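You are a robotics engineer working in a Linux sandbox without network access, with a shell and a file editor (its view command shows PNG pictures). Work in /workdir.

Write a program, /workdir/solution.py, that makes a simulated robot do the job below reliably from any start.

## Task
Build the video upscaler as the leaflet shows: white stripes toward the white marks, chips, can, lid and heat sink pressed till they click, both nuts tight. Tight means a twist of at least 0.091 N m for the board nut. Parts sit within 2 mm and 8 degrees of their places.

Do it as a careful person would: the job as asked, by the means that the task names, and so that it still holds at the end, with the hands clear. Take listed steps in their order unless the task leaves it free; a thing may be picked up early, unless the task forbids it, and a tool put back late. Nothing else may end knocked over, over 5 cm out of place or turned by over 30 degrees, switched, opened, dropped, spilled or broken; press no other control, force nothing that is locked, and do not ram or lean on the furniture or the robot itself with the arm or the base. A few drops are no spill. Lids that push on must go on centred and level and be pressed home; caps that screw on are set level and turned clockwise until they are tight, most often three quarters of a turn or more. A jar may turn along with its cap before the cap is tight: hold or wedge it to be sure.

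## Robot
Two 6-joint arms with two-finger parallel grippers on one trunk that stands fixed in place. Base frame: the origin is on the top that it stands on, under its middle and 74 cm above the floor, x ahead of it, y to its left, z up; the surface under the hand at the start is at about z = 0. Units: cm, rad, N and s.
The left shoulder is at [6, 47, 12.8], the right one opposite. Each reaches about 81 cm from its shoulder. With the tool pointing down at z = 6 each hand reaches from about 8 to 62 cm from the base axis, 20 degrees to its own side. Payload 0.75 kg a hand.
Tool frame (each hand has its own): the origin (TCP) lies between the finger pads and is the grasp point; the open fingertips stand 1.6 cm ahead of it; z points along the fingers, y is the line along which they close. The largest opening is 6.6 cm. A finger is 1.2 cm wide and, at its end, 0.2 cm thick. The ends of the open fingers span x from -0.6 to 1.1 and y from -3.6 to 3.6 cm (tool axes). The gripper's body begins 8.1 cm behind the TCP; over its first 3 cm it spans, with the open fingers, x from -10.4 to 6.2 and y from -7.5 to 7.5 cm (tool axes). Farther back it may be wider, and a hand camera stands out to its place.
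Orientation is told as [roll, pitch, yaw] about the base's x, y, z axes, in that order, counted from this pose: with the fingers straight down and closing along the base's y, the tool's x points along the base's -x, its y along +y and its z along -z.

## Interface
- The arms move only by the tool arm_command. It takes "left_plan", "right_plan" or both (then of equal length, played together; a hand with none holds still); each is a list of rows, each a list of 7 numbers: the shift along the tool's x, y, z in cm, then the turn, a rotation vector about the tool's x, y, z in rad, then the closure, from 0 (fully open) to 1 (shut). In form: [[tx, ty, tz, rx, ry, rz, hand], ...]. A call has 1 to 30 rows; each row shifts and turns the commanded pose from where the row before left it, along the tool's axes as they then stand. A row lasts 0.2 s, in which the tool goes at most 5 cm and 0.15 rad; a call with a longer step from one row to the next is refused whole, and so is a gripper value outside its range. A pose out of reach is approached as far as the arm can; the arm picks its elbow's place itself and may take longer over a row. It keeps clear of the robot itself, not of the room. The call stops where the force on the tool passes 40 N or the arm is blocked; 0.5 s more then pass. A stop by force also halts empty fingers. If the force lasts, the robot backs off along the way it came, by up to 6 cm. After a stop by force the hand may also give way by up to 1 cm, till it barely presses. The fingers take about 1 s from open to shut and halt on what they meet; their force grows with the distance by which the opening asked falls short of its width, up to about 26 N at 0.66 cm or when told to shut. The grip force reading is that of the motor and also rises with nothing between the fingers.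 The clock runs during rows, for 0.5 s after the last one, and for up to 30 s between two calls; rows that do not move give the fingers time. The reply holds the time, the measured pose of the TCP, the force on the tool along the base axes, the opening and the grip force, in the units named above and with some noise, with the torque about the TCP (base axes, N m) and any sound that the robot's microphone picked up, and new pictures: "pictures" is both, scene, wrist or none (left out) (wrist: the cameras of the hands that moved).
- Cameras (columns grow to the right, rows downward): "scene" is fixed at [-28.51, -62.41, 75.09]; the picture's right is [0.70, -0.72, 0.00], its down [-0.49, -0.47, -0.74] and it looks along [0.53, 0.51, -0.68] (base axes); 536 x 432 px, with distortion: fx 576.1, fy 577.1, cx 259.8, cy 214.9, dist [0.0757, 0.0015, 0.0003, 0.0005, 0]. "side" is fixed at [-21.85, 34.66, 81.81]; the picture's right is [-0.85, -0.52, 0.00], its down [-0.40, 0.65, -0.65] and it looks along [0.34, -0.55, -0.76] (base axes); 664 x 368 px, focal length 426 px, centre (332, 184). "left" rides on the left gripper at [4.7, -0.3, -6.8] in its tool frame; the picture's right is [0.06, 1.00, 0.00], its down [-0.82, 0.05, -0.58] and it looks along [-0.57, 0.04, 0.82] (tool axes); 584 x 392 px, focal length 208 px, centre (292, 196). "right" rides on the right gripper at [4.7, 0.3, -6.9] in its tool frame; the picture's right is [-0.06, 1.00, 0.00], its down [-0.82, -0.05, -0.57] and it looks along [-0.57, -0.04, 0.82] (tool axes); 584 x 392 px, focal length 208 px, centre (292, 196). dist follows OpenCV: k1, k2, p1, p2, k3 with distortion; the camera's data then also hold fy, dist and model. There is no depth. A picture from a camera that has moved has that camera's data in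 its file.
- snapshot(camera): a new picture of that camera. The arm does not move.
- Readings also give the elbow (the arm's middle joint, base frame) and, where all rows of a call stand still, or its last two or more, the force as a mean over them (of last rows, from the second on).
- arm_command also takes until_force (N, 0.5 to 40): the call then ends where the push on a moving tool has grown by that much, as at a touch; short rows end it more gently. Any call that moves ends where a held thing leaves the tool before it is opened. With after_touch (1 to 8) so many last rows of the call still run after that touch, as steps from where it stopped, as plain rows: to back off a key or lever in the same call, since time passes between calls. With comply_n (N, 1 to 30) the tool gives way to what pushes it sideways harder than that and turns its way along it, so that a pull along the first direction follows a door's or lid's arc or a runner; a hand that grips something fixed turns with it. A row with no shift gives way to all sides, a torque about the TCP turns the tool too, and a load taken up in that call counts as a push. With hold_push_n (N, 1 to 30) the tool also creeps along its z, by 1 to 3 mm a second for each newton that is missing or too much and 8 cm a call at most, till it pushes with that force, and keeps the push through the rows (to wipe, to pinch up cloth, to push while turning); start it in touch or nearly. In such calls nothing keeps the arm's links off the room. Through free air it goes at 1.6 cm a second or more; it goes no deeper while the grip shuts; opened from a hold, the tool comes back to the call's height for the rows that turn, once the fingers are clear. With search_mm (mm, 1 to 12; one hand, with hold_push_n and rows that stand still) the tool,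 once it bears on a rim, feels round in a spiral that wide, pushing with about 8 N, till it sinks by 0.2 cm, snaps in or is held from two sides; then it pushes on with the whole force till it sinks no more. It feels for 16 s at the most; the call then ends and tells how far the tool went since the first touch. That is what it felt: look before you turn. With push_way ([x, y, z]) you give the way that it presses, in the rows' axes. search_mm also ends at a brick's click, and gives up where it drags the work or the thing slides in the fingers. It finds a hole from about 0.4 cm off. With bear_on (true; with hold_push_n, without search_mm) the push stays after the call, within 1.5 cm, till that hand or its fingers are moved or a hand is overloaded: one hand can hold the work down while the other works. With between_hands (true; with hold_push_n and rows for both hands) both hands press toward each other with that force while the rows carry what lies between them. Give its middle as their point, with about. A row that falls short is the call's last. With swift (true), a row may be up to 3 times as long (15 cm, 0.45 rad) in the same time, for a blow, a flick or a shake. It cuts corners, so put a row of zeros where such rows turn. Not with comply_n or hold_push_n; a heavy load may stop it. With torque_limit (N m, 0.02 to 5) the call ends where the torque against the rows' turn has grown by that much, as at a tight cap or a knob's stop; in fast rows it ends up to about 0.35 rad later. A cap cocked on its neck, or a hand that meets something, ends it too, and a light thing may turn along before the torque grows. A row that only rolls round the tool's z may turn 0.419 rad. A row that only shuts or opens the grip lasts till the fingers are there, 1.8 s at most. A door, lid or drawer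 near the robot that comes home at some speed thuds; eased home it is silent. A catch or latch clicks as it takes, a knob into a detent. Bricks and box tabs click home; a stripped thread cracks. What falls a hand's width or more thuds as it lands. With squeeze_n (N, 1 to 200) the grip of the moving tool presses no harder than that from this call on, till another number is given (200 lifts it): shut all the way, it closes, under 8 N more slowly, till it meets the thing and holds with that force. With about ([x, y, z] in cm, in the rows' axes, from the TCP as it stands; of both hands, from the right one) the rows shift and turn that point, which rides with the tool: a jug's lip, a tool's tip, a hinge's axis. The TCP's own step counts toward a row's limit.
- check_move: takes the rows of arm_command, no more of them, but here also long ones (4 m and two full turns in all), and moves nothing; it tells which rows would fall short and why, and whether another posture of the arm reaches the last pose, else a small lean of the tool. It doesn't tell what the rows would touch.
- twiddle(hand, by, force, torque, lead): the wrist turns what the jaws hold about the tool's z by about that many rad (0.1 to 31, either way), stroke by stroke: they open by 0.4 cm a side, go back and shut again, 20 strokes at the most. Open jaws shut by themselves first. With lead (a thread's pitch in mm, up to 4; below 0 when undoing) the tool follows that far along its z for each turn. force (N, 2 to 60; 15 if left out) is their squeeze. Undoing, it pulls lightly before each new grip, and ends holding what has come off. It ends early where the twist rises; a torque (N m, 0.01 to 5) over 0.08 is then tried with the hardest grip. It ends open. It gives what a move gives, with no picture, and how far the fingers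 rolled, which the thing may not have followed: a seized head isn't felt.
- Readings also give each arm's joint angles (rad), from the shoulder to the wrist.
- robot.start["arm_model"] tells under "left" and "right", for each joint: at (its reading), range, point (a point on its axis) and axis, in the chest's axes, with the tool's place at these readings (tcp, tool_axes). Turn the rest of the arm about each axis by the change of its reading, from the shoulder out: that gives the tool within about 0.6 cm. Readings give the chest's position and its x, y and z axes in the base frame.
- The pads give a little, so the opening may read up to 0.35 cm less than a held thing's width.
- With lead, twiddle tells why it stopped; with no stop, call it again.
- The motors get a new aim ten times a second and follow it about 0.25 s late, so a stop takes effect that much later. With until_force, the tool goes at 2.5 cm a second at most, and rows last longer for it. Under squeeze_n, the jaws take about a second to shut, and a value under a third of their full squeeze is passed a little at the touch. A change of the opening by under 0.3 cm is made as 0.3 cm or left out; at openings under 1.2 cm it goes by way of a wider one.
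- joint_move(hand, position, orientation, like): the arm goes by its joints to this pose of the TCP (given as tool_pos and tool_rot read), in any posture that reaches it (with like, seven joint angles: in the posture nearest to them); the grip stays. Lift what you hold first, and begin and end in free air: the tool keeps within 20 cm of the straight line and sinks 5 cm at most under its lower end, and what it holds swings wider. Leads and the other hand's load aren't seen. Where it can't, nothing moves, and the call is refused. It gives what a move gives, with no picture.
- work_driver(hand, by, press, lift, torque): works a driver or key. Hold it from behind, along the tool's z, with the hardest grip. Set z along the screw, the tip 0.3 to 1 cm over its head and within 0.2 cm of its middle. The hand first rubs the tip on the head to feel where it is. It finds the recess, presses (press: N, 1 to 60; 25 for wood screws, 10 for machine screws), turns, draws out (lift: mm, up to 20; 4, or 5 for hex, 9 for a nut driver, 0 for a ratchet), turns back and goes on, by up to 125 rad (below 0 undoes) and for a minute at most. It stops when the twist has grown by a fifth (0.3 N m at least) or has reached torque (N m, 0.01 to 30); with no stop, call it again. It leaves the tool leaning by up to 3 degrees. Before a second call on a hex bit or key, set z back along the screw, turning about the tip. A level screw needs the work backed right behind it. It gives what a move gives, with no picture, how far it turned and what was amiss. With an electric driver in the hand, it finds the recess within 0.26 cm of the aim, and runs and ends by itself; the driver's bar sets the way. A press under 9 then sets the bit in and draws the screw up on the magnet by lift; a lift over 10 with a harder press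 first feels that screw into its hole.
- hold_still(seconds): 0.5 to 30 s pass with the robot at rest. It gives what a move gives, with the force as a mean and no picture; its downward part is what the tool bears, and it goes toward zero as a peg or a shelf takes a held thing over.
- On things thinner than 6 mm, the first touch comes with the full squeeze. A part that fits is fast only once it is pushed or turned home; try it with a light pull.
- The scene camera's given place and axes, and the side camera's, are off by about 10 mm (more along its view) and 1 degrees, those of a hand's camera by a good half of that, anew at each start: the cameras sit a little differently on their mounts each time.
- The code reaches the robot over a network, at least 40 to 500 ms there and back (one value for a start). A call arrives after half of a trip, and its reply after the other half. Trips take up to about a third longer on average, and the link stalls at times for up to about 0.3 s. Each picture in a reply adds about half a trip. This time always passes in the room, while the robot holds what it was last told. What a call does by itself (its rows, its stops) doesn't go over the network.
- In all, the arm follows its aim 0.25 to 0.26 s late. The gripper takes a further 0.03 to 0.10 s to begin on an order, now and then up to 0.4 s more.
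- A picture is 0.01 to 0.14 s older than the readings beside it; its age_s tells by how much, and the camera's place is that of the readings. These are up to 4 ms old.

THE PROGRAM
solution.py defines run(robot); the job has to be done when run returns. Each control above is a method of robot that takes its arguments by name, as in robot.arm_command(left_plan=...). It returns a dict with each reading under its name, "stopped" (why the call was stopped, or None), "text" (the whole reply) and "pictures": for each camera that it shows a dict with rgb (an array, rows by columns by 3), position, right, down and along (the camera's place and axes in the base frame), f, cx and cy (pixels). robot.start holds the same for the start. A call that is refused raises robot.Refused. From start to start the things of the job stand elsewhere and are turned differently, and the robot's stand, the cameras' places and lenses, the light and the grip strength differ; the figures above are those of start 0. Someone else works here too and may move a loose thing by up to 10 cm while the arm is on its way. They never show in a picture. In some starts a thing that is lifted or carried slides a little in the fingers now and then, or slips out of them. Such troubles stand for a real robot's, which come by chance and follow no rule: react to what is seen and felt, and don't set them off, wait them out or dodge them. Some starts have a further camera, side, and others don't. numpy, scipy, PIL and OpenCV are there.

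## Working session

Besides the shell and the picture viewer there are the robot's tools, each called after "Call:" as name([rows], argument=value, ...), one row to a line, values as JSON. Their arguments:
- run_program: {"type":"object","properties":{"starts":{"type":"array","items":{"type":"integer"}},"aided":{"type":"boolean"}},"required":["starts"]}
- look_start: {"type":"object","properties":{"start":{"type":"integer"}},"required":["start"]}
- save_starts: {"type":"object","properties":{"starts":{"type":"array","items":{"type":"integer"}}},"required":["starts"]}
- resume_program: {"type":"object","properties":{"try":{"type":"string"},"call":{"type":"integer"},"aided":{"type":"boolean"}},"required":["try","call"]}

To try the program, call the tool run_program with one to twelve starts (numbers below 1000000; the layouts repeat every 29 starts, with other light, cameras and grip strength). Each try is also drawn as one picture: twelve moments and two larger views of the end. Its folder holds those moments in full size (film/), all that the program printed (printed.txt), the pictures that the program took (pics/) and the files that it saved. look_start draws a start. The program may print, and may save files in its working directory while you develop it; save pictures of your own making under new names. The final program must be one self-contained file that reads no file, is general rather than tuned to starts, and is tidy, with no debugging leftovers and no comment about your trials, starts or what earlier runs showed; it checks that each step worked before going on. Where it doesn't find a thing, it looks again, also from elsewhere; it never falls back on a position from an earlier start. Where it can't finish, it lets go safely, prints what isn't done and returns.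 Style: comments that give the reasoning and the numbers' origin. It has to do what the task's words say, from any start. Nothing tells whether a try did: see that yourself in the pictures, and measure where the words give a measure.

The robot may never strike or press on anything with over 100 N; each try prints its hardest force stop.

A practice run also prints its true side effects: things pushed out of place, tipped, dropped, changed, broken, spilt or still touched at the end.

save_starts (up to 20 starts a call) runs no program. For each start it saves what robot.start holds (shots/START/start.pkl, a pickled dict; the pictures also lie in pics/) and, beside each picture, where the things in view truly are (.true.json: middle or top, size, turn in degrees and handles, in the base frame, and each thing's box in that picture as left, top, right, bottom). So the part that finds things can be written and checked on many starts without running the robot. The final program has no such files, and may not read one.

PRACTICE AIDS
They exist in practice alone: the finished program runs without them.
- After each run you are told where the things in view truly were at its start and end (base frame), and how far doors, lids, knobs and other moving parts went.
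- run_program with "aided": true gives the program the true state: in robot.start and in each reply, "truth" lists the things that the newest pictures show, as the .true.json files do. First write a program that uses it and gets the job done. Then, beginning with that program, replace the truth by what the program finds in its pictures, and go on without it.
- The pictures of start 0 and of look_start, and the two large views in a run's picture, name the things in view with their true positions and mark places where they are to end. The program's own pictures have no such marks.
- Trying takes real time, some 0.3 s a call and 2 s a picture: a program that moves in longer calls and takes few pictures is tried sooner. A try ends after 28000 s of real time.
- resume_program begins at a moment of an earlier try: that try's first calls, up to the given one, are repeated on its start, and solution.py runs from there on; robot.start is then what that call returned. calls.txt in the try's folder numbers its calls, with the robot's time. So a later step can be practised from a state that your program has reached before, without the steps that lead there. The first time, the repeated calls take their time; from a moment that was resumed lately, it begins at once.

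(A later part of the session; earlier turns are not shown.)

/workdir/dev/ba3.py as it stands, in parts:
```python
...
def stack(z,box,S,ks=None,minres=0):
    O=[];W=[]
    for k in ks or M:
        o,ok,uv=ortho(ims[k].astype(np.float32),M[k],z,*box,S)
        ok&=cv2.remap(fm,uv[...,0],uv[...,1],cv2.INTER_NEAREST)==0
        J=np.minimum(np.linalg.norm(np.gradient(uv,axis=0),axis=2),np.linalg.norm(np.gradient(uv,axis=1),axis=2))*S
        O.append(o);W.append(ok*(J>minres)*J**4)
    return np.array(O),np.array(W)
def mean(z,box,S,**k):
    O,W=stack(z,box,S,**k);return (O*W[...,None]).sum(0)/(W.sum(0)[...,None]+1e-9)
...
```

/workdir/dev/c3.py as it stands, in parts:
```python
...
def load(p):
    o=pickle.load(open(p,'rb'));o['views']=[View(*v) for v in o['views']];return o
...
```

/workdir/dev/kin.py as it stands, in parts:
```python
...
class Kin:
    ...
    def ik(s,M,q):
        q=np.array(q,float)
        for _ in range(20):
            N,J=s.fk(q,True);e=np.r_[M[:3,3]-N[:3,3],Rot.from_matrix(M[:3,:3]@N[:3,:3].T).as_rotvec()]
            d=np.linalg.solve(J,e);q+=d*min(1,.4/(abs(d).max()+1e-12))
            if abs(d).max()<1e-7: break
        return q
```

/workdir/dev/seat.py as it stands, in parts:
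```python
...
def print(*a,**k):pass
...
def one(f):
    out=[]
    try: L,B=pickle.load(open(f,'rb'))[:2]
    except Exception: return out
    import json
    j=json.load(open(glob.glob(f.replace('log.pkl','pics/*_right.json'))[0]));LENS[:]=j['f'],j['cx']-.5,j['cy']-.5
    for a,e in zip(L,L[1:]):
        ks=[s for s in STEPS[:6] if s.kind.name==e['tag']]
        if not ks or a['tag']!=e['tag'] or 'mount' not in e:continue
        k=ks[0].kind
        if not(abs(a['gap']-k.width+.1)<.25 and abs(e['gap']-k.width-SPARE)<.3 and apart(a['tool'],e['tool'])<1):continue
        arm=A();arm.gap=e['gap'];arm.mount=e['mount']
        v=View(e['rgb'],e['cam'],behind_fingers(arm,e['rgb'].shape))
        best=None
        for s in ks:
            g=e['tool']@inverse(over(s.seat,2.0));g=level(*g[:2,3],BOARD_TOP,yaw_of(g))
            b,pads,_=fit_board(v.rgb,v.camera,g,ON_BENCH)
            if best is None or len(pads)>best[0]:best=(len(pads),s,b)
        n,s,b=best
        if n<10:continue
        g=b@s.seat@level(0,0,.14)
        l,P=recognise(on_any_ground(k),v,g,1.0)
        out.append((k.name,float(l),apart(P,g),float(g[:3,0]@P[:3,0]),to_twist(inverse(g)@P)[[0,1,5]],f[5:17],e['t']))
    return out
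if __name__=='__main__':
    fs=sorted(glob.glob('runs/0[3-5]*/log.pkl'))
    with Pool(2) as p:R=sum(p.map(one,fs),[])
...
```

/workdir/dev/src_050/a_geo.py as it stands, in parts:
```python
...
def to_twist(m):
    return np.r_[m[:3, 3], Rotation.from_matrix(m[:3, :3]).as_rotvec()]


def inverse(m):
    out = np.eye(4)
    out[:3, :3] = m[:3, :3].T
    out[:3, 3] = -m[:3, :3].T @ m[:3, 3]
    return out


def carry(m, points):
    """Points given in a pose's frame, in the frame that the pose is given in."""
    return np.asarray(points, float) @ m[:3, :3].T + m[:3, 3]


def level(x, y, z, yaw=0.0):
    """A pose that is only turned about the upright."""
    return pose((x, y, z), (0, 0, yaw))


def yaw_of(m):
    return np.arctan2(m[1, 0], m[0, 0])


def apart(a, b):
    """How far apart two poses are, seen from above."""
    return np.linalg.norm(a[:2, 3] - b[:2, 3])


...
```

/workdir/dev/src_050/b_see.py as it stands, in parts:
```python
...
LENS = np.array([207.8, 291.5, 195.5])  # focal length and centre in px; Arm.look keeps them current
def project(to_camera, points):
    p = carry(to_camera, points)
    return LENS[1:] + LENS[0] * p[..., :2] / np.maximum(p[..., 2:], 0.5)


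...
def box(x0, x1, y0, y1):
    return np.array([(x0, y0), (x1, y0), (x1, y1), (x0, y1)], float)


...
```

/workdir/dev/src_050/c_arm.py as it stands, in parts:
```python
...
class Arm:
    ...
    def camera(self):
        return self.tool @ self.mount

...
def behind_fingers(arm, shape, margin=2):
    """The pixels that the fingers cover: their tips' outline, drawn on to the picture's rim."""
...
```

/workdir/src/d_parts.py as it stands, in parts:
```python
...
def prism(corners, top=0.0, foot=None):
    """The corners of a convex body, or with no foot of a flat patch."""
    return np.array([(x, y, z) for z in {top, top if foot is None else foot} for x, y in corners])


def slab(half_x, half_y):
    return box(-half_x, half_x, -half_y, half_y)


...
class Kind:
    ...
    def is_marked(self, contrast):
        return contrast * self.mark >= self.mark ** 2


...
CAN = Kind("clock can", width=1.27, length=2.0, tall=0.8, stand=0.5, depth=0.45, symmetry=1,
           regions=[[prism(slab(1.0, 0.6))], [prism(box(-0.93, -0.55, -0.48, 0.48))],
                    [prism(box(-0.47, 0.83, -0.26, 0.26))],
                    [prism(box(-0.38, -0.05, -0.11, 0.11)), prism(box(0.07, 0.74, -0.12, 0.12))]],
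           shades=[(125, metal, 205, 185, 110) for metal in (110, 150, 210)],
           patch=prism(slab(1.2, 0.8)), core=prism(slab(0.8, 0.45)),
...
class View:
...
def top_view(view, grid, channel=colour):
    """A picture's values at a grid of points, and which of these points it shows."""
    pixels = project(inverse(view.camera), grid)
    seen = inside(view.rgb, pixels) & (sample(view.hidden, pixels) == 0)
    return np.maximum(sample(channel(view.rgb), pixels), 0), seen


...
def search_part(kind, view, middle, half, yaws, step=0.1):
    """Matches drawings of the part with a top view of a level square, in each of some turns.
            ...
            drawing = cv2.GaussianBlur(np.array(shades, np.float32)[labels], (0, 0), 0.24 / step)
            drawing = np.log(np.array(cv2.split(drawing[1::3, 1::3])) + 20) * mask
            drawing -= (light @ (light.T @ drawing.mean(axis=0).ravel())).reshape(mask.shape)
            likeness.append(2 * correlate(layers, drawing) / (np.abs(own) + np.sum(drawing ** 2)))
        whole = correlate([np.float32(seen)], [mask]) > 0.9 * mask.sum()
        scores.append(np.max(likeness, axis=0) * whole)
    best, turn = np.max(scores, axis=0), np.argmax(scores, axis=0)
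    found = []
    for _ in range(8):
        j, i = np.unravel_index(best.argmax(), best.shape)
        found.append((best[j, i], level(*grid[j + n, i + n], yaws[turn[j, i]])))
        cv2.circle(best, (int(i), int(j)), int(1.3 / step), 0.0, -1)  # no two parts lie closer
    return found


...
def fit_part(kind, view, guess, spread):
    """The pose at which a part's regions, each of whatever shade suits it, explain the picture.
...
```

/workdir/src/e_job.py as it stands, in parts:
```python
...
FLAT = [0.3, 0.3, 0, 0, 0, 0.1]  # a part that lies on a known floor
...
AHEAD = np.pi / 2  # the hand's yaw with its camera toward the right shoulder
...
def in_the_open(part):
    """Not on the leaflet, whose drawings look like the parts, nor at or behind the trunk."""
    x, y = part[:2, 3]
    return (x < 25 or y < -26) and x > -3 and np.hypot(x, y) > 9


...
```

```bash
cd /workdir; grep -E '^(survey|cramped|slide)' runs/055_start288/dbg.txt; awk '/^== clock/{n++} n>=1' runs/055_start288/dbg.txt | grep -v '^  down' | cut -c1-200 | head -70; grep -B3 -A3 REGRIP runs/055*/dbg.txt | grep -E "REGRIP|pick" | cut -c1-200
```

```text
survey 7 0.2 0.7 [-0.    -0.012 -0.001  0.029  0.039  0.039] [ 0.002 -0.462 -0.404  0.011 -0.001 -0.003] [12.673  7.75   1.4    0.     0.    -1.476]
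cramped 9.761429677080011 1.2175585421110746 1.25 [ 3.5 -6.   0. ]
slide gap 2.56
== clock can 402.7
 cand clock can 0.65 [ -2.1 -13.1] -81 | 0.64 [ 13.  -14.4] -81 | 0.62 [ 13.2 -17.1] -81 | 0.60 [ 13.2 -16.9] -81 | 0.59 [  8.5 -15.7] -81
  SHORT [-2.619 -9.957  6.9  ] [-3.464  3.463 -0.938 -0.008 -0.001  0.019]
  reset [-0.009  0.01  -0.001  0.002  0.    -0.002] None
  SHORT [-2.619 -9.957  6.9  ] [-3.308  3.406 -0.997 -0.01  -0.001  0.021]
  reset [-0.02   0.009  0.02  -0.    -0.     0.   ] None
Trouble: the hand does not get where it should
  TRUTH 429.8 []
  reset [ 0.031  0.019  0.019  0.    -0.002 -0.   ] None
 cand clock can 0.63 [ 13.  -14.4] -81 | 0.61 [  8.5 -15.5] -81 | 0.61 [ -2.1 -13.1] -81 | 0.60 [ 13.2 -17.1] -81 | 0.60 [ 14.9 -11.1] -167
 recog 0.66 -2 0.82 [ 12.861 -14.396   1.7  ] -82.8
 recog 0.71 -3 0.82 [  8.409 -15.098   1.7  ] -84.9
 cand clock can 0.66 [ 16.4 -30. ] -175 | 0.64 [ 16.9 -30. ] -167 | 0.62 [  3.9 -15.5] -81 | 0.62 [  8.6 -15.5] -81 | 0.62 [ 12.9 -14.5] -81
 recog 0.63 3 0.93 [ 16.994 -29.92    1.7  ] -168.3
 recog 0.69 0 0.70 [  3.804 -15.537   1.7  ] -85.2
 recog 0.68 -3 0.79 [  8.383 -15.147   1.7  ] -87.2
 recog 0.67 1 0.84 [ 13.051 -14.539   1.7  ] -84.3
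 cand clock can 0.82 [  6.  -29.6] -81 | 0.71 [ 24.3 -15. ] -4 | 0.70 [  8.8 -15.6] -81 | 0.69 [ -2.2 -13.6] -81 | 0.68 [ -0.2 -31.6] -81
 recog 0.54 -1 0.36 [  7.101 -29.58    1.7  ] -77.4
 recog 0.76 2 0.29 [ 25.006 -14.707   1.7  ] 0.8
 recog 0.68 -2 0.86 [  8.388 -14.913   1.7  ] -81.7
  SHORT [ -2.682 -10.395   6.9  ] [-5.443  1.927 -0.005 -0.    -0.004 -0.003]
  reset [-0.008 -0.011  0.009  0.    -0.002  0.001] None
  SHORT [ -2.682 -10.395   6.9  ] [-5.24   1.921 -0.043 -0.002 -0.002 -0.002]
  reset [-0.    0.01  0.01  0.    0.    0.  ] None
Trouble: the hand does not get where it should
  TRUTH 590.6 []
  reset [ 0.01   0.02   0.019  0.002  0.    -0.   ] None
 cand clock can 0.63 [ -2.2 -13.1] -81 | 0.62 [ 13.2 -16.9] -81 | 0.61 [ 13.  -14.4] -81 | 0.61 [ 13.2 -16.7] -81 | 0.61 [ 13.2 -17.1] -81
  SHORT [-2.7   -9.931  6.9  ] [-3.73   3.58  -1.072 -0.     0.002  0.023]
  reset [-0.01   0.05  -0.009 -0.    -0.     0.   ] None
  SHORT [-2.7   -9.931  6.9  ] [-3.632  3.511 -1.072 -0.001  0.002  0.022]
  reset [-0.01  0.01  0.01 -0.   -0.    0.  ] None
Trouble: the hand does not get where it should
  TRUTH 625.9 []
  reset [ 0.041  0.009  0.019  0.    -0.002 -0.002] None
 cand clock can 0.63 [ 12.9 -14.5] -81 | 0.63 [ 13.2 -17.1] -81 | 0.61 [  8.5 -15.6] -81 | 0.61 [  8.5 -15.7] -81 | 0.60 [ 13.2 -17. ] -81
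 recog 0.67 -0 0.80 [ 12.958 -14.19    1.7  ] -87.3
 recog 0.66 2 0.71 [ 13.202 -16.957   1.7  ] 94.5
 cand clock can 0.74 [ 24.4 -14. ] -98 | 0.66 [ 16.5 -29.9] -175 | 0.64 [ 15.3 -12. ] -90 | 0.64 [ -2.  -13.5] -81 | 0.63 [ 13.  -14.4] -81
 recog 0.62 0 0.03 [ 24.928 -14.341   1.7  ] 85.3
 recog 0.63 2 0.91 [ 16.568 -30.116   1.7  ] -169.1
 recog 0.51 -12 0.44 [ 15.946 -10.113   1.7  ] -75.8
  SHORT [ -2.527 -10.327   6.9  ] [-4.984  1.228  0.115  0.002  0.     0.039]
Trouble: it found no way there; nothing moved
  TRUTH 722.6 []
  reset [-0.     0.02   0.03  -0.    -0.    -0.002] None
 cand clock can 0.62 [ 13.3 -17.1] -81 | 0.62 [ -2.1 -13.1] -81 | 0.62 [  8.6 -15.5] -81 | 0.62 [ 13.  -14.4] -81 | 0.60 [ 13.2 -16.7] -81
 recog 0.66 -1 0.73 [ 13.232 -16.74    1.7  ] 94.9
  SHORT [-2.594 -9.932  6.9  ] [-5.808  1.667  0.    -0.002  0.002 -0.007]
  reset [ 0.     0.02   0.019  0.002  0.    -0.   ] None
  SHORT [-2.594 -9.932  6.9  ] [-5.612  1.629 -0.009 -0.003  0.002 -0.005]
  reset [-0.   -0.    0.01 -0.    0.    0.  ] None
Trouble: the hand does not get where it should
  TRUTH 760.6 []
  reset [-0.     0.05   0.049  0.002  0.    -0.   ] None
 cand clock can 0.63 [ 12.9 -14.4] -81 | 0.62 [ 13.2 -16.9] -81 | 0.61 [ 14.9 -11.1] -167 | 0.61 [  8.5 -15.5] -81 | 0.61 [ -2.3 -13.1] -81
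 recog 0.65 1 0.87 [ 13.14  -14.478   1.7  ] -84.7
 recog 0.65 -1 0.71 [ 13.18  -16.735   1.7  ] 95.9
 cand clock can 0.74 [ 24.9 -13.3] -98 | 0.64 [ 16.5 -29.9] -175 | 0.64 [ 17. -30.] -167 | 0.63 [ -2.  -13.6] -81 | 0.63 [ -2.2 -13. ] -72
 recog 0.63 1 0.04 [ 25.39 -14.29   1.7 ] 83.3
 recog 0.62 1 0.90 [ 17.02  -29.945   1.7  ] -163.4
  SHORT [ -2.482 -10.418   6.9  ] [-3.587  2.907 -0.022 -0.004 -0.     0.113]
  reset [-0.01  0.02  0.   -0.   -0.    0.  ] None
  SHORT [ -2.482 -10.418   6.9  ] [-3.41   2.858 -0.042 -0.005 -0.003  0.107]
  reset [-0.01   0.039  0.041 -0.     0.     0.   ] None
Trouble: the hand does not get where it should
  TRUTH 856.2 []
  reset [ 0.03   0.019  0.03  -0.001 -0.002 -0.002] None
 cand clock can 0.63 [ 13.  -14.4] -81 | 0.62 [ -2.1 -13. ] -81 | 0.61 [ 13.3 -16.9] -81 | 0.59 [ 13.2 -16.6] -81 | 0.59 [ 13.  -14.6] -81
runs/055_start285/dbg.txt: REGRIP 0.2
runs/055_start285/dbg.txt- pick z 1.53 closing [ 0.006  0.036 -0.006] held [-0.051 -0.008  0.068 -0.002 -0.    -0.001] 0.93 1.49
runs/055_start285/dbg.txt: REGRIP 0.2
runs/055_start285/dbg.txt- pick z 1.54 closing [-0.012  0.035 -0.007] held [-0.085 -0.004  0.041 -0.005 -0.    -0.001] 0.93 1.49
runs/055_start288/dbg.txt: REGRIP 0.29
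runs/055_start288/dbg.txt- pick z 1.50 closing [0.006 0.067 0.002] held [-0.057  0.035  0.061 -0.005 -0.     0.002] 0.82 1.48
runs/055_start288/dbg.txt: REGRIP 0.2
runs/055_start288/dbg.txt- pick z 1.53 closing [ 0.037 -0.015  0.001] held [ 0.004  0.037  0.062  0.004  0.001 -0.   ] 0.88 1.48
runs/055_start288/dbg.txt: REGRIP 0.19
runs/055_start288/dbg.txt- pick z 1.45 closing [-0.027  0.089  0.001] held [-0.028  0.041  0.061  0.001 -0.006  0.   ] 0.85 1.48
runs/055_start305/dbg.txt: REGRIP 0.19
runs/055_start305/dbg.txt- pick z 1.46 closing [-0.101 -0.042 -0.002] held [-0.031 -0.008  0.01  -0.001 -0.001 -0.   ] 0.84 1.5
runs/055_start305/dbg.txt: REGRIP 0.17
runs/055_start305/dbg.txt- pick z 1.53 closing [-0.005 -0.001 -0.002] held [-0.04   0.001  0.018  0.    -0.009 -0.002] 0.92 1.5
```

```bash
cd /workdir; sed -n '/def on_board/,/def measure/p' src/e_job.py; cat > dev/c288.py <<'E'
import sys,glob,pickle,builtins,json
exec(''.join(open(f).read() for f in sorted(glob.glob('src/[a-e]_*.py'))))
from PIL import Image,ImageDraw
np.set_printoptions(precision=3,suppress=True,linewidth=200)
class A:pass
run='runs/055_start288/'
L,B=pickle.load(open(run+'log.pkl','rb'))[:2]
j=json.load(open(run+'pics/000_right.json'));LENS[:]=j['f'],j['cx']-.5,j['cy']-.5
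es=[e for e in L if e['tag']=='clock can']
ims=[]
for i,e in enumerate(es[:32]):
    arm=A();arm.gap=e['gap'];arm.mount=e['mount']
    v=View(e['rgb'],e['cam'],behind_fingers(arm,e['rgb'].shape))
    p=np.array([-0.8,-15.8,1.7]);px=project(inverse(v.camera),p[None])[0]
    l,P=search_part(CAN,v,p,1.2,np.radians([-90,-81,-72]))[0]
    c=fit_part(CAN,v,P,FLAT)[1]
    print(i,e['t'],e['tool'][:3,3].round(0),px.round(),round(float(l),2),P[:2,3],round(c))
    if 0<px[0]<584 and 0<px[1]<392:
        im=Image.fromarray(e['rgb']).crop((int(px[0])-50,int(px[1])-50,int(px[0])+50,int(px[1])+50)).resize((300,300),Image.BICUBIC);ImageDraw.Draw(im).text((3,3),str(i),fill='yellow');ims.append(im)
W=Image.new('RGB',(1500,900))
for i,im in enumerate(ims[:15]):W.paste(im,(i%5*300,i//5*300))
W.save('dev/o.png')
E
python3 dev/c288.py; awk '/^== board/{n++} n>=1' runs/055_start285/dbg.txt | grep -E '^  down|EXTRA' | head -4 | cut -c1-600
```

```text
    def on_board(self, points):
        return np.all(np.abs(carry(inverse(self.board), points)[..., :2]) < (9.8, 6.8), axis=-1)

    def candidates(self, kind, views):
        """Where the views show something like the part off the board, the likeliest first.

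        From afar a part's likeness is up to 0.2 less than from close by.
        """
        turns = np.arange(-1.5, 1.6, 0.15) - AHEAD if kind.symmetry else [-AHEAD]
        found = []
        for view in views:
            middle = (*view.camera[:2, 3] + (0, 4), TRAY_FLOOR + kind.stand + kind.tall)
            for likeness, part in search_part(kind, view, middle, 16, turns):
                if (likeness > kind.least - 0.2 and in_the_open(part)
                        and not self.on_board(part[:3, 3])):
                    # Foam blocks and rims can have a part's outline, but they lack its mark.
                    contrast = fit_part(kind, view, part, FLAT)[1]
                    found.append((likeness + 0.25 * kind.is_marked(contrast), part))
        found.sort(key=lambda f: -f[0])
        print(' cand',kind.name,' | '.join('%.2f %s %d'%(s,P[:2,3].round(1),np.degrees(yaw_of(P))) for s,P in found[:5])) #DBG
        return [part for _, part in found]

    def measure(self, kind, part):
0 405.6 [17.  2. 14.] [ 696. -344.] -0.0 [ -2. -17.] 0
1 408.5 [14. -7. 14.] [511. -32.] 0.0 [ -2. -17.] 0
2 411.4 [ 13. -15.  15.] [448. 100.] 0.5 [ -1.9 -15. ] 0
3 414.1 [ 13. -22.  15.] [424. 171.] 0.47 [ -2. -17.] 1
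4 416.8 [ 13. -29.  15.] [407. 219.] -0.0 [ -2. -17.] 0
5 420.2 [ 24. -35.  14.] [476. 252.] 0.0 [ -2. -17.] 0
6 429.8 [  1. -13.   8.] [319. 111.] 0.54 [ -0.5 -15.9] -114
7 441.0 [17.  2. 15.] [ 686. -329.] -0.0 [ -2. -17.] 0
8 443.9 [14. -7. 14.] [508. -30.] 0.0 [ -2. -17.] 0
9 446.8 [ 13. -15.  15.] [450. 100.] 0.5 [ -2.  -16.9] 0
10 449.5 [ 13. -22.  15.] [425. 170.] 0.49 [ -2.  -16.8] 1
11 452.2 [ 13. -29.  15.] [407. 221.] -0.0 [ -2. -17.] 0
12 455.5 [ 24. -35.  15.] [475. 251.] 0.0 [ -2. -17.] 0
13 461.9 [ 12. -11.   7.] [546.  96.] 0.49 [ -1.7 -14.6] 3
14 464.5 [  8. -12.   7.] [462. 107.] 0.51 [ -1.4 -17. ] 0
15 468.2 [17.  2. 15.] [ 687. -331.] 0.0 [ -2. -17.] 0
16 471.1 [14. -7. 14.] [507. -30.] 0.0 [ -2. -17.] 0
17 474.0 [ 13. -15.  15.] [448. 101.] 0.49 [ -1.9 -15.1] 1
18 476.7 [ 13. -22.  15.] [424. 170.] 0.48 [ -2. -17.] -1
19 479.4 [ 13. -29.  15.] [407. 220.] -0.0 [ -2. -17.] 0
20 482.6 [ 24. -35.  15.] [474. 250.] 0.0 [ -2. -17.] 0
21 485.6 [ 20. -28.  11.] [491. 236.] -0.0 [ -2. -17.] 0
22 488.4 [ 12. -26.  11.] [422. 226.] -0.0 [ -2. -17.] 0
23 491.1 [  5. -24.  11.] [354. 216.] 0.48 [ -0.5 -15.9] -179
24 493.8 [  5. -17.  11.] [366. 148.] 0.48 [ -0.5 -15.9] -145
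25 496.5 [ 12. -18.  11.] [450. 153.] 0.5 [ -1.5 -16.7] 3
26 499.4 [ 20. -19.  11.] [545. 160.] 0.55 [ -0.5 -15.8] -210
27 502.5 [18. -9. 11.] [615.   2.] -0.0 [ -2. -17.] 0
28 506.0 [16.  7. 11.] [ 1448. -1636.] 0.0 [ -2. -17.] 0
29 516.2 [ 18. -27.   7.] [652. 146.] 0.0 [ -2. -17.] 0
30 520.2 [  3. -12.   7.] [373. 104.] 0.54 [ -0.5 -15.9] -93
31 522.8 [  8. -12.   7.] [453. 110.] 0.54 [ -1.6 -16.3] 0
  down 14  (5 -17 181|2) (2 -20 157|2) (5 -1 152|2) (-5 -8 139|1) (-5 -11 128|2) (-6 -7 111|2) (3 10 102|2) (1 14 90|2) (5 11 75|3) (3 0 63|1) (4 2 51|2) (4 -5 40|2) (2 -3 25|2) (1 -7 14|2) (-1 -4 -4|2) [1. 4. 1.]
  down 13  (9 -36 158|0) (13 -24 153|1) (9 -17 153|1) (5 -17 136|1) (-3 -10 117|0) (-5 -11 110|0) (-5 -5 95|1) (-3 5 81|0) (-4 8 71|1) (-3 9 70|1) (-4 24 64|2) (-1 22 56|9) (-1 23 56|12) (-1 24 56|12) [-14.   5.   2.]
  down 19  (5 -1 151|0) (5 0 146|0) (4 4 142|0) (3 -3 133|1) (-4 -3 133|0) (-4 -1 131|2) (-4 2 129|1) (-6 0 126|2) (-3 7 118|2) (-4 1 105|1) (-4 7 90|1) (-4 6 81|2) (-4 7 69|1) (-3 -4 47|3) (-3 -2 39|3) (8 -5 34|2) (9 -1 14|2) (9 -5 -2|2) (8 -4 -17|2) (11 -4 -33|1) [-7.  9. -2.]
  down 10  (24 -17 383|2) (-8 -24 349|2) (-3 -3 335|2) (-1 -2 331|2) (-3 11 317|2) (-5 16 312|2) (-6 4 297|2) (-5 5 283|3) (-5 5 280|2) (8 0 268|2) (7 0 256|3) [-7.  4. -6.]
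```

View /workdir/dev/o.png

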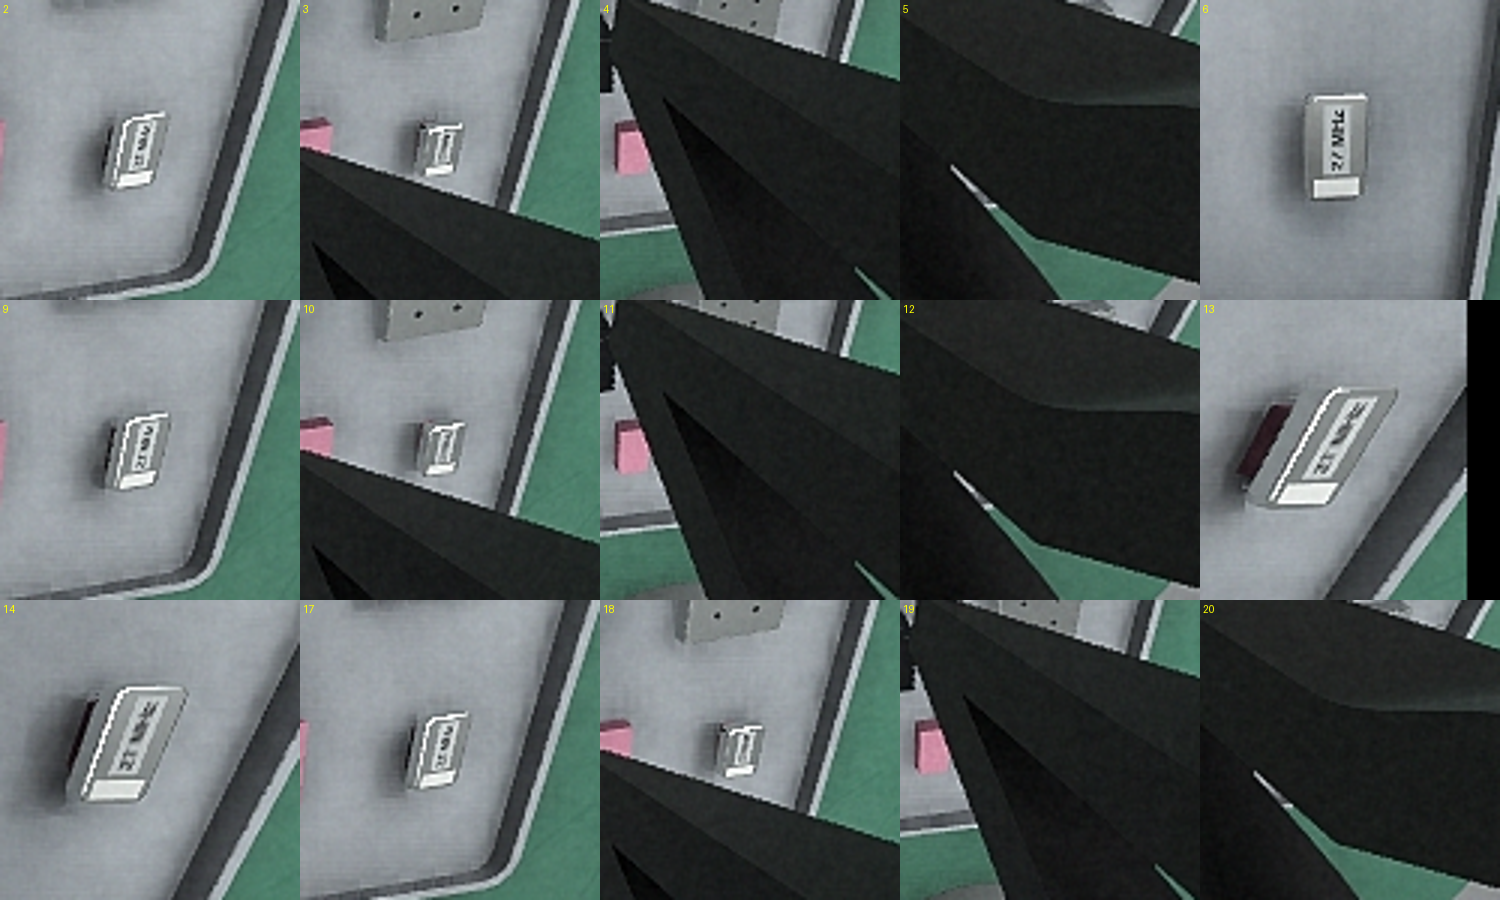

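```bash
cd /workdir; cat > dev/can1.py <<'E'
import sys,glob,pickle,builtins,json,re
exec(''.join(open(f).read() for f in sorted(glob.glob('src/[a-e]_*.py'))))
class A:pass
D=[]
for f in sorted(glob.glob('runs/0[3-5]*/log.pkl')):
    try: L,B=pickle.load(open(f,'rb'))[:2]
    except Exception: continue
    es=[e for e in L if e['tag']=='clock can' and 'mount' in e]
    if len(es)<8: continue
    j=json.load(open(glob.glob(f.replace('log.pkl','pics/*_right.json'))[0]));lens=(j['f'],j['cx']-.5,j['cy']-.5);LENS[:]=lens
    def view(e):
        arm=A();arm.gap=e['gap'];arm.mount=e['mount'];return (e['rgb'],e['cam'],behind_fingers(arm,e['rgb'].shape))
    if '055_start288' in f: P=level(-.5,-15.9,1.7,np.radians(-81));close=[es[6],es[30]];far=es[:6]
    else:
        k=[i for i,e in enumerate(es) if e['gap']<1.4]
        if not k or k[0]<8: continue
        k=k[0];t=open(f.replace('log.pkl','dbg.txt')).read().split('== clock can')[1].split(' pick z')[0]
        m=re.findall(r' recog .*\[(.*)\] (\S+)',t)[-1];P=level(*map(float,m[0].split()),np.radians(float(m[1])))
        close=es[k-2:k];far=es[k-8:k-2]
        if k!=8: print(f,'k',k,P[:3,3])
        if abs(P[2,3]-1.7)>.2 or k!=8: continue
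    D.append(dict(run=f[5:17],lens=lens,P=P,far=[view(e) for e in far[2:5]],close=[view(e) for e in close]))
print(len(D));pickle.dump(D,open('dev/can.pkl','wb'))
from PIL import Image
W=Image.new('RGB',(14*110,6*150))
for i,d in enumerate(D):
    LENS[:]=d['lens'];g=carry(d['P'],np.stack(np.broadcast_arrays(np.linspace(-1.5,1.5,150)[:,None],np.linspace(-1.1,1.1,110)[None],0),-1))
    W.paste(Image.fromarray(top_view(View(*d['close'][1]),g)[0].clip(0,255).astype(np.uint8)),(i%14*110,i//14*150))
W.save('dev/o.png')
E
python3 dev/can1.py
```

```text
runs/032_start131/log.pkl k 9 [  3.276 -14.822   1.697]
runs/033_start143/log.pkl k 118 [ -0.407 -15.72    1.599]
runs/034_start143/log.pkl k 24 [ -0.392 -15.71    1.651]
79
```

View /workdir/dev/o.png

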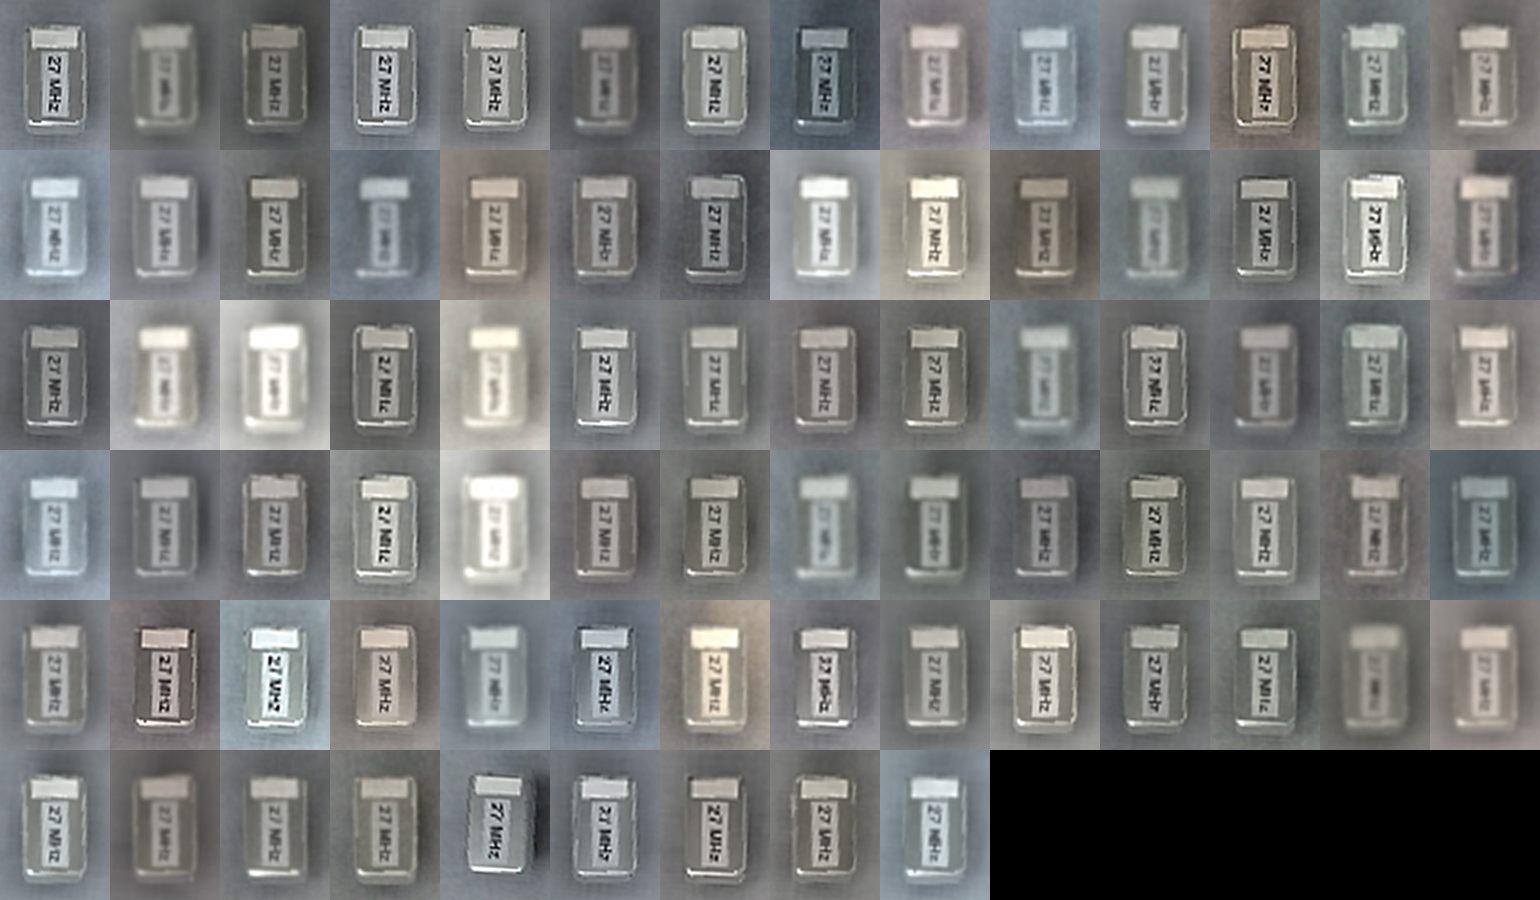

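```bash
cd /workdir; cat > dev/can2.py <<'E'
import sys,glob,pickle,builtins
from multiprocessing import Pool
exec(''.join(open(f).read() for f in sorted(glob.glob('src/[a-e]_*.py'))))
np.set_printoptions(precision=2,suppress=True,linewidth=200)
D=pickle.load(open('dev/can.pkl','rb'))
for d in D:
    if '288' in d['run']:
        LENS[:]=d['lens'];d['P']=fit_part(CAN,View(*d['close'][1]),d['P'],FLAT)[0];d['P']=fit_part(CAN,View(*d['close'][1]),d['P'],FLAT)[0];print(to_twist(d['P']))
if __name__=='__main__':
    from PIL import Image
    M=[[],[]]
    for d in D:
        LENS[:]=d['lens'];g=carry(d['P'],np.stack(np.broadcast_arrays(np.linspace(-1.5,1.5,61)[:,None],np.linspace(-1.1,1.1,45)[None],0),-1))
        for k,vs in enumerate((d['close'],d['far'][:2])):
            for v in vs:
                t,seen=top_view(View(*v),g,grey)
                if seen.all(): t=np.log(t.squeeze()+20);M[k].append(t-np.median(np.r_[t[0],t[-1],t[:,0],t[:,-1]]))
    for m in M:
        print(len(m));a=145*np.exp(np.mean(m,0))-20;print(a[::2,::2].round().astype(int))
E
python3 dev/can2.py
```

```text
[ -0.47 -15.83   1.7    0.     0.    -1.48]
157
[[130 129 127 126 125 124 121 119 116 113 111 109 109 109 109 110 111 113 116 118 120 122 124]
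 [130 128 127 125 124 122 120 116 113 110 107 106 105 105 105 107 108 110 113 116 119 121 123]
 [129 128 126 125 123 120 117 113 109 106 103 101 100 100 101 102 104 107 110 113 117 119 122]
 [129 127 125 123 121 119 116 112 107 103 100  97  97  97  98  99 101 103 107 110 114 118 121]
 [128 126 124 122 120 118 114 109 105 100  95  92  92  92  94  96  99 101 103 107 111 116 120]
 [127 125 123 121 119 117 115 114 112 109 108 109 108 111 111 111 104  98 100 104 109 114 119]
 [127 124 122 120 118 117 132 167 167 168 170 172 172 173 173 175 132 106  97 102 107 113 118]
 [127 123 120 118 116 119 136 193 189 189 189 189 190 190 190 193 128 118  93  99 105 112 117]
 [126 123 119 117 114 119 134 192 188 188 189 189 189 189 189 194 127 121  91  97 103 111 117]
 [126 122 118 115 112 118 133 195 192 192 192 192 193 192 193 196 127 122  89  95 102 110 117]
 [125 121 117 114 110 118 121 126 129 136 139 137 137 135 128 124 121 123  88  94 100 109 117]
 [125 121 115 112 109 118 120 123 134 170 155 172 163 169 130 123 120 125  86  93 100 109 116]
 [125 121 115 111 107 117 122 124 135 172  91 123 106 171 131 124 120 126  85  92  99 109 116]
 [124 120 114 110 106 117 123 126 137 170 148 164 144 171 133 125 122 126  84  91  98 108 115]
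 [124 120 114 110 105 118 125 128 138 170 124 108 103 173 135 127 124 127  83  91  98 107 115]
 [123 119 113 109 104 118 127 130 140 169 172 176 159 171 137 129 125 128  83  90  98 107 115]
 [122 118 112 108 104 117 128 131 141 172 129 110 122 172 138 130 126 129  84  91  97 107 115]
 [122 117 112 108 104 117 129 132 142 173 124 104 160 172 140 131 128 129  84  92  98 108 116]
 [121 117 112 108 104 118 131 134 143 173 125  87 103 174 141 133 129 131  86  93  99 109 116]
 [121 117 112 108 105 118 132 136 144 173 126  78 119 174 143 135 131 132  88  94 101 110 117]
 [121 117 111 109 105 119 133 137 146 172 157  96 149 173 145 137 133 133  91  97 103 112 119]
 [121 117 112 110 106 118 135 139 146 174 122 156 162 172 146 138 135 134  94 100 107 115 121]
 [122 118 114 111 108 119 138 140 146 174 120 114 167 172 146 140 137 135  99 105 111 118 123]
 [123 120 116 113 110 121 140 142 147 171 171 173 171 171 147 141 139 138 105 110 115 121 126]
 [124 121 118 115 112 134 171 145 148 146 149 149 149 149 147 146 145 129 110 114 119 124 128]
 [125 123 120 117 115 120 170 187 182 178 175 173 169 165 160 156 130 118 115 119 124 128 131]
 [127 125 122 120 118 119 123 121 120 120 120 120 119 119 120 121 124 119 120 124 128 131 133]
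 [128 126 125 123 121 120 118 119 117 116 114 115 115 116 117 119 120 122 125 129 131 133 135]
 [130 128 127 125 124 123 122 120 118 117 117 117 117 118 119 122 123 126 129 132 134 135 136]
 [131 130 129 128 127 127 126 125 123 123 122 123 123 123 124 126 128 130 133 135 136 137 137]
 [132 132 131 130 129 130 130 130 129 129 128 129 129 129 130 131 132 133 135 137 138 138 139]]
128
[[136 135 134 133 132 131 130 128 127 125 123 121 119 117 115 114 113 113 114 115 116 117 119]
 [135 134 133 132 131 129 128 127 125 123 121 118 115 112 110 108 107 107 108 110 111 113 115]
 [135 133 133 131 130 128 127 125 123 121 119 116 112 108 105 103 102 101 102 104 106 108 112]
 [134 132 131 130 129 127 126 124 122 120 117 114 110 105 102 100  98  97  96  98 100 103 108]
 [133 132 130 129 128 126 124 122 120 117 114 110 105 100  96  95  94  93  92  93  95  99 103]
 [133 131 130 129 127 126 125 124 123 123 122 119 117 117 118 115 104  93  87  88  91  94  99]
 [132 131 130 128 126 128 146 166 167 167 167 166 167 168 170 164 135 106  90  83  86  90  95]
 [132 130 129 127 125 129 160 193 195 194 195 195 195 195 196 190 152 115  94  81  81  85  91]
 [131 129 128 127 125 130 162 194 196 194 194 194 193 193 195 190 153 116  94  80  78  82  88]
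 [130 129 128 126 124 130 160 191 192 191 190 190 189 190 190 186 153 118  94  78  75  79  84]
 [130 128 127 125 123 131 147 156 158 159 161 160 157 156 154 153 144 120  93  76  72  76  82]
 [129 127 126 125 123 131 144 143 149 161 150 156 157 161 148 142 142 120  94  75  70  74  80]
 [128 127 125 124 122 131 146 145 152 163 119 119 129 167 150 144 144 120  94  74  70  73  79]
 [128 126 124 123 121 131 147 146 152 164 140 128 130 167 152 146 145 122  94  73  68  71  78]
 [127 125 124 122 120 130 148 147 153 165 141 121 128 164 153 146 146 123  94  73  68  71  78]
 [126 124 123 121 119 131 149 148 153 166 163 151 148 166 154 147 147 123  95  74  68  72  79]
 [126 124 123 121 118 130 150 149 153 167 148 124 143 167 154 148 149 125  95  74  68  72  79]
 [126 124 123 121 118 130 151 150 154 167 122  86 130 168 156 149 149 127  96  76  69  73  81]
 [126 124 122 121 118 131 152 151 155 167 122  89 128 169 157 150 151 126  97  78  72  75  83]
 [126 125 123 121 118 130 153 152 156 167 129  89 128 168 158 151 152 128  98  81  76  80  86]
 [127 125 123 121 118 129 154 153 157 168 149 112 149 169 159 153 153 128 100  86  81  83  90]
 [127 125 124 122 118 131 154 155 157 165 120  95 138 169 159 153 154 130 100  90  86  87  95]
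 [128 126 124 123 120 131 156 156 159 164 128 123 148 169 160 153 155 131 101  94  90  92  99]
 [128 127 125 123 120 131 157 156 157 162 159 157 160 164 159 154 157 132 103  98  96  98 103]
 [129 127 126 124 121 128 162 171 171 174 176 178 178 175 172 174 172 132 105 102 101 103 107]
 [130 128 126 125 123 122 149 186 190 190 192 192 189 186 185 185 165 121 106 106 106 108 111]
 [131 129 127 126 124 122 121 125 124 123 124 123 123 122 121 120 118 115 112 111 111 113 115]
 [132 131 129 127 126 124 122 120 119 117 116 115 115 114 114 114 115 116 116 116 115 117 119]
 [132 131 130 129 127 126 124 123 122 121 119 118 118 117 117 117 118 118 119 119 119 121 122]
 [133 132 131 130 129 127 126 125 124 124 123 122 121 121 121 120 121 121 122 122 122 123 125]
 [134 133 132 131 130 129 128 127 126 126 125 124 124 123 123 123 123 124 124 124 125 126 127]]
```

```bash
cd /workdir; cat > dev/can3.py <<'E'
import sys,glob,pickle,builtins
from multiprocessing import Pool
exec(''.join(open(f).read() for f in sorted(glob.glob('src/[a-e]_*.py'))).replace("for _ in range(8):\n        j, i","for _ in range(20):\n        j, i"))
np.set_printoptions(precision=2,suppress=True,linewidth=200)
D=pickle.load(open('dev/can.pkl','rb'))
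for d in D:
    if '288' in d['run']: d['P']=level(-.47,-15.83,1.7,-1.48)
R=CAN.regions
G=[R[0],R[1]+[prism(box(0.88,1.05,-0.52,0.52))],R[2],R[3]]
V={'old':CAN,
 'glint':replace(CAN,regions=G,shades=[(115,m,195,170,110) for m in (115,140,195)]),
 'glint_small':replace(CAN,regions=G,shades=[(115,m,195,170,110) for m in (115,140,195)],patch=prism(slab(1.2,0.55))),
 'core':replace(CAN,shades=[(115,m,195,170,110) for m in (115,140)],patch=prism(slab(0.85,0.45))),
}
def job(a):
    name,i=a;k=V[name];d=D[i];LENS[:]=d['lens'];turns=np.arange(-1.5,1.6,.15)-AHEAD
    T=[];F=[];rank=99
    for v in d['far'][:2]:
        v=View(*v)
        for r,(l,P) in enumerate(search_part(k,v,(*v.camera[:2,3]+(0,4),1.7),16,turns)):
            if not in_the_open(P) or P[1,3]>-10: continue
            true=apart(P,d['P'])<.6
            if true:rank=min(rank,r)
            if true or r<8:(T if true else F).append((l,l+.25*k.is_marked(fit_part(k,v,P,FLAT)[1])))
    c=[search_part(k,View(*v),d['P'][:3,3],.5,yaw_of(d['P'])+np.arange(-.1,.11,.05),.05)[0][0] for v in d['close']]
    w=search_part(k,View(*d['close'][1]),d['P'][:3,3],.5,yaw_of(d['P'])+np.pi+np.arange(-.1,.11,.05),.05)[0][0]
    T=np.max(T or [(0,0)],0);F=np.max(F or [(0,0)],0)
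    return [*T,*F,rank,min(c),c[1]-w]
if __name__=='__main__':
  with Pool(2) as p:
    for name in sys.argv[1:] or V:
        r=np.array(p.map(job,[(name,i) for i in range(len(D))]))
        i288=[i for i,d in enumerate(D) if '288' in d['run']][0]
        q=lambda x:np.percentile(x,[0,5,50,100])
        print(name,'true',q(r[:,0]),'false',q(r[:,2]),'margin',q(r[:,1]-r[:,3]),'rank',q(r[:,4]),'close',q(r[:,5]),'flip',q(r[:,6]),'\n    288',r[i288],flush=True)
E
time OMP_NUM_THREADS=1 python3 dev/can3.py
```

```text
old true [0.49 0.69 0.81 0.88] false [0.65 0.66 0.7  0.77] margin [0.1  0.27 0.34 0.41] rank [ 0.  0.  0. 19.] close [0.68 0.73 0.78 0.86] flip [0.07 0.1  0.19 0.34] 
    288 [ 0.49  0.74  0.65  0.65 19.    0.68  0.09]
glint true [0.54 0.73 0.85 0.93] false [0.67 0.68 0.71 0.76] margin [0.1  0.26 0.37 0.45] rank [ 0.  0.  0. 15.] close [0.75 0.79 0.84 0.9 ] flip [0.06 0.08 0.11 0.16] 
    288 [ 0.54  0.79  0.68  0.68 15.    0.75  0.08]
glint_small true [0.58 0.68 0.82 0.93] false [0.6  0.61 0.68 0.74] margin [-0.    0.21  0.4   0.48] rank [ 0.  0.  0. 12.] close [0.74 0.77 0.82 0.9 ] flip [0.08 0.1  0.13 0.18] 
    288 [ 0.58  0.83  0.66  0.83 12.    0.75  0.13]
core true [0.   0.   0.78 0.93] false [0.67 0.68 0.71 0.75] margin [-0.72 -0.7   0.32  0.46] rank [ 0.  0.  0. 99.] close [0.45 0.57 0.77 0.92] flip [0.17 0.19 0.21 0.24] 
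    288 [ 0.    0.    0.7   0.7  99.    0.72  0.17]
real	2m8.090s
user	4m7.637s
sys	0m1.496s
```

```bash
cd /workdir; python3 - <<'E'
import pickle,numpy as np
from PIL import Image,ImageDraw
L=pickle.load(open('runs/055_start285/log.pkl','rb'))[0]
es=[e for e in L if e['tag']=='board nut']
print([(i,e['t'],e['gap'],e['tool'][:3,3].round(1).tolist()) for i,e in enumerate(es[:22])])
sel=[9,10,11,12,13,14]
W=Image.new('RGB',(584*3,392*2))
for k,i in enumerate(sel):
    im=Image.fromarray(es[i]['rgb'])
    if k<3: im=im.crop((146,98,438,294)).resize((584,392),Image.LANCZOS)
    ImageDraw.Draw(im).text((3,3),'%d t=%s gap=%s'%(i,es[i]['t'],es[i]['gap']),fill='yellow');W.paste(im,(k%3*584,k//3*392))
W.save('dev/o.png')
E
grep -n -E " (99[0-9]|10[01][0-9]|102[0-5])\.[0-9] s" runs/055_start285/calls.txt | cut -d: -f2 | awk '{printf "%s:%s ",$1,$2}'
```

```text
[(0, 928.5, 6.59, [17.1, 1.9, 14.9]), (1, 932.2, 6.59, [14.2, -7.0, 14.6]), (2, 935.9, 6.59, [13.1, -15.0, 14.5]), (3, 939.4, 6.59, [13.1, -21.8, 14.8]), (4, 942.8, 6.59, [13.2, -28.9, 14.7]), (5, 946.6, 6.59, [24.0, -35.2, 14.7]), (6, 950.9, 3.08, [18.1, -23.2, 6.9]), (7, 954.2, 3.08, [18.1, -26.2, 5.3]), (8, 975.6, 1.39, [18.0, -26.2, 2.4]), (9, 982.6, 1.39, [21.4, -2.5, 8.0]), (10, 986.1, 1.39, [19.6, -9.5, 5.9]), (11, 1014.3, 0.0, [19.8, -9.2, 4.7]), (12, 1029.5, 0.0, [21.2, -2.2, 7.6]), (13, 1033.0, 0.0, [19.7, -9.1, 6.9]), (14, 1058.1, 0.0, [19.7, -9.2, 4.8]), (15, 1072.0, 6.61, [17.2, 1.8, 15.1]), (16, 1075.6, 6.61, [14.2, -6.8, 14.5]), (17, 1079.3, 6.61, [13.0, -14.8, 14.6]), (18, 1082.8, 6.61, [13.1, -21.7, 14.6]), (19, 1086.2, 6.61, [13.0, -28.8, 14.8]), (20, 1090.4, 6.61, [23.9, -35.0, 14.7]), (21, 1162.9, 0.92, [18.2, -25.7, 2.0])]
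657:990.8 658:991.9 659:993.0 660:994.1 661:995.2 662:996.4 663:997.5 664:998.6 665:999.8 666:1000.9 667:1003.5 668:1005.0 669:1006.5 670:1007.8 671:1010.1 672:1011.7 673:1013.2 674:1014.3 675:1015.6 676:1017.2 677:1018.3 678:1020.8 679:1021.9 680:1025.3 
```

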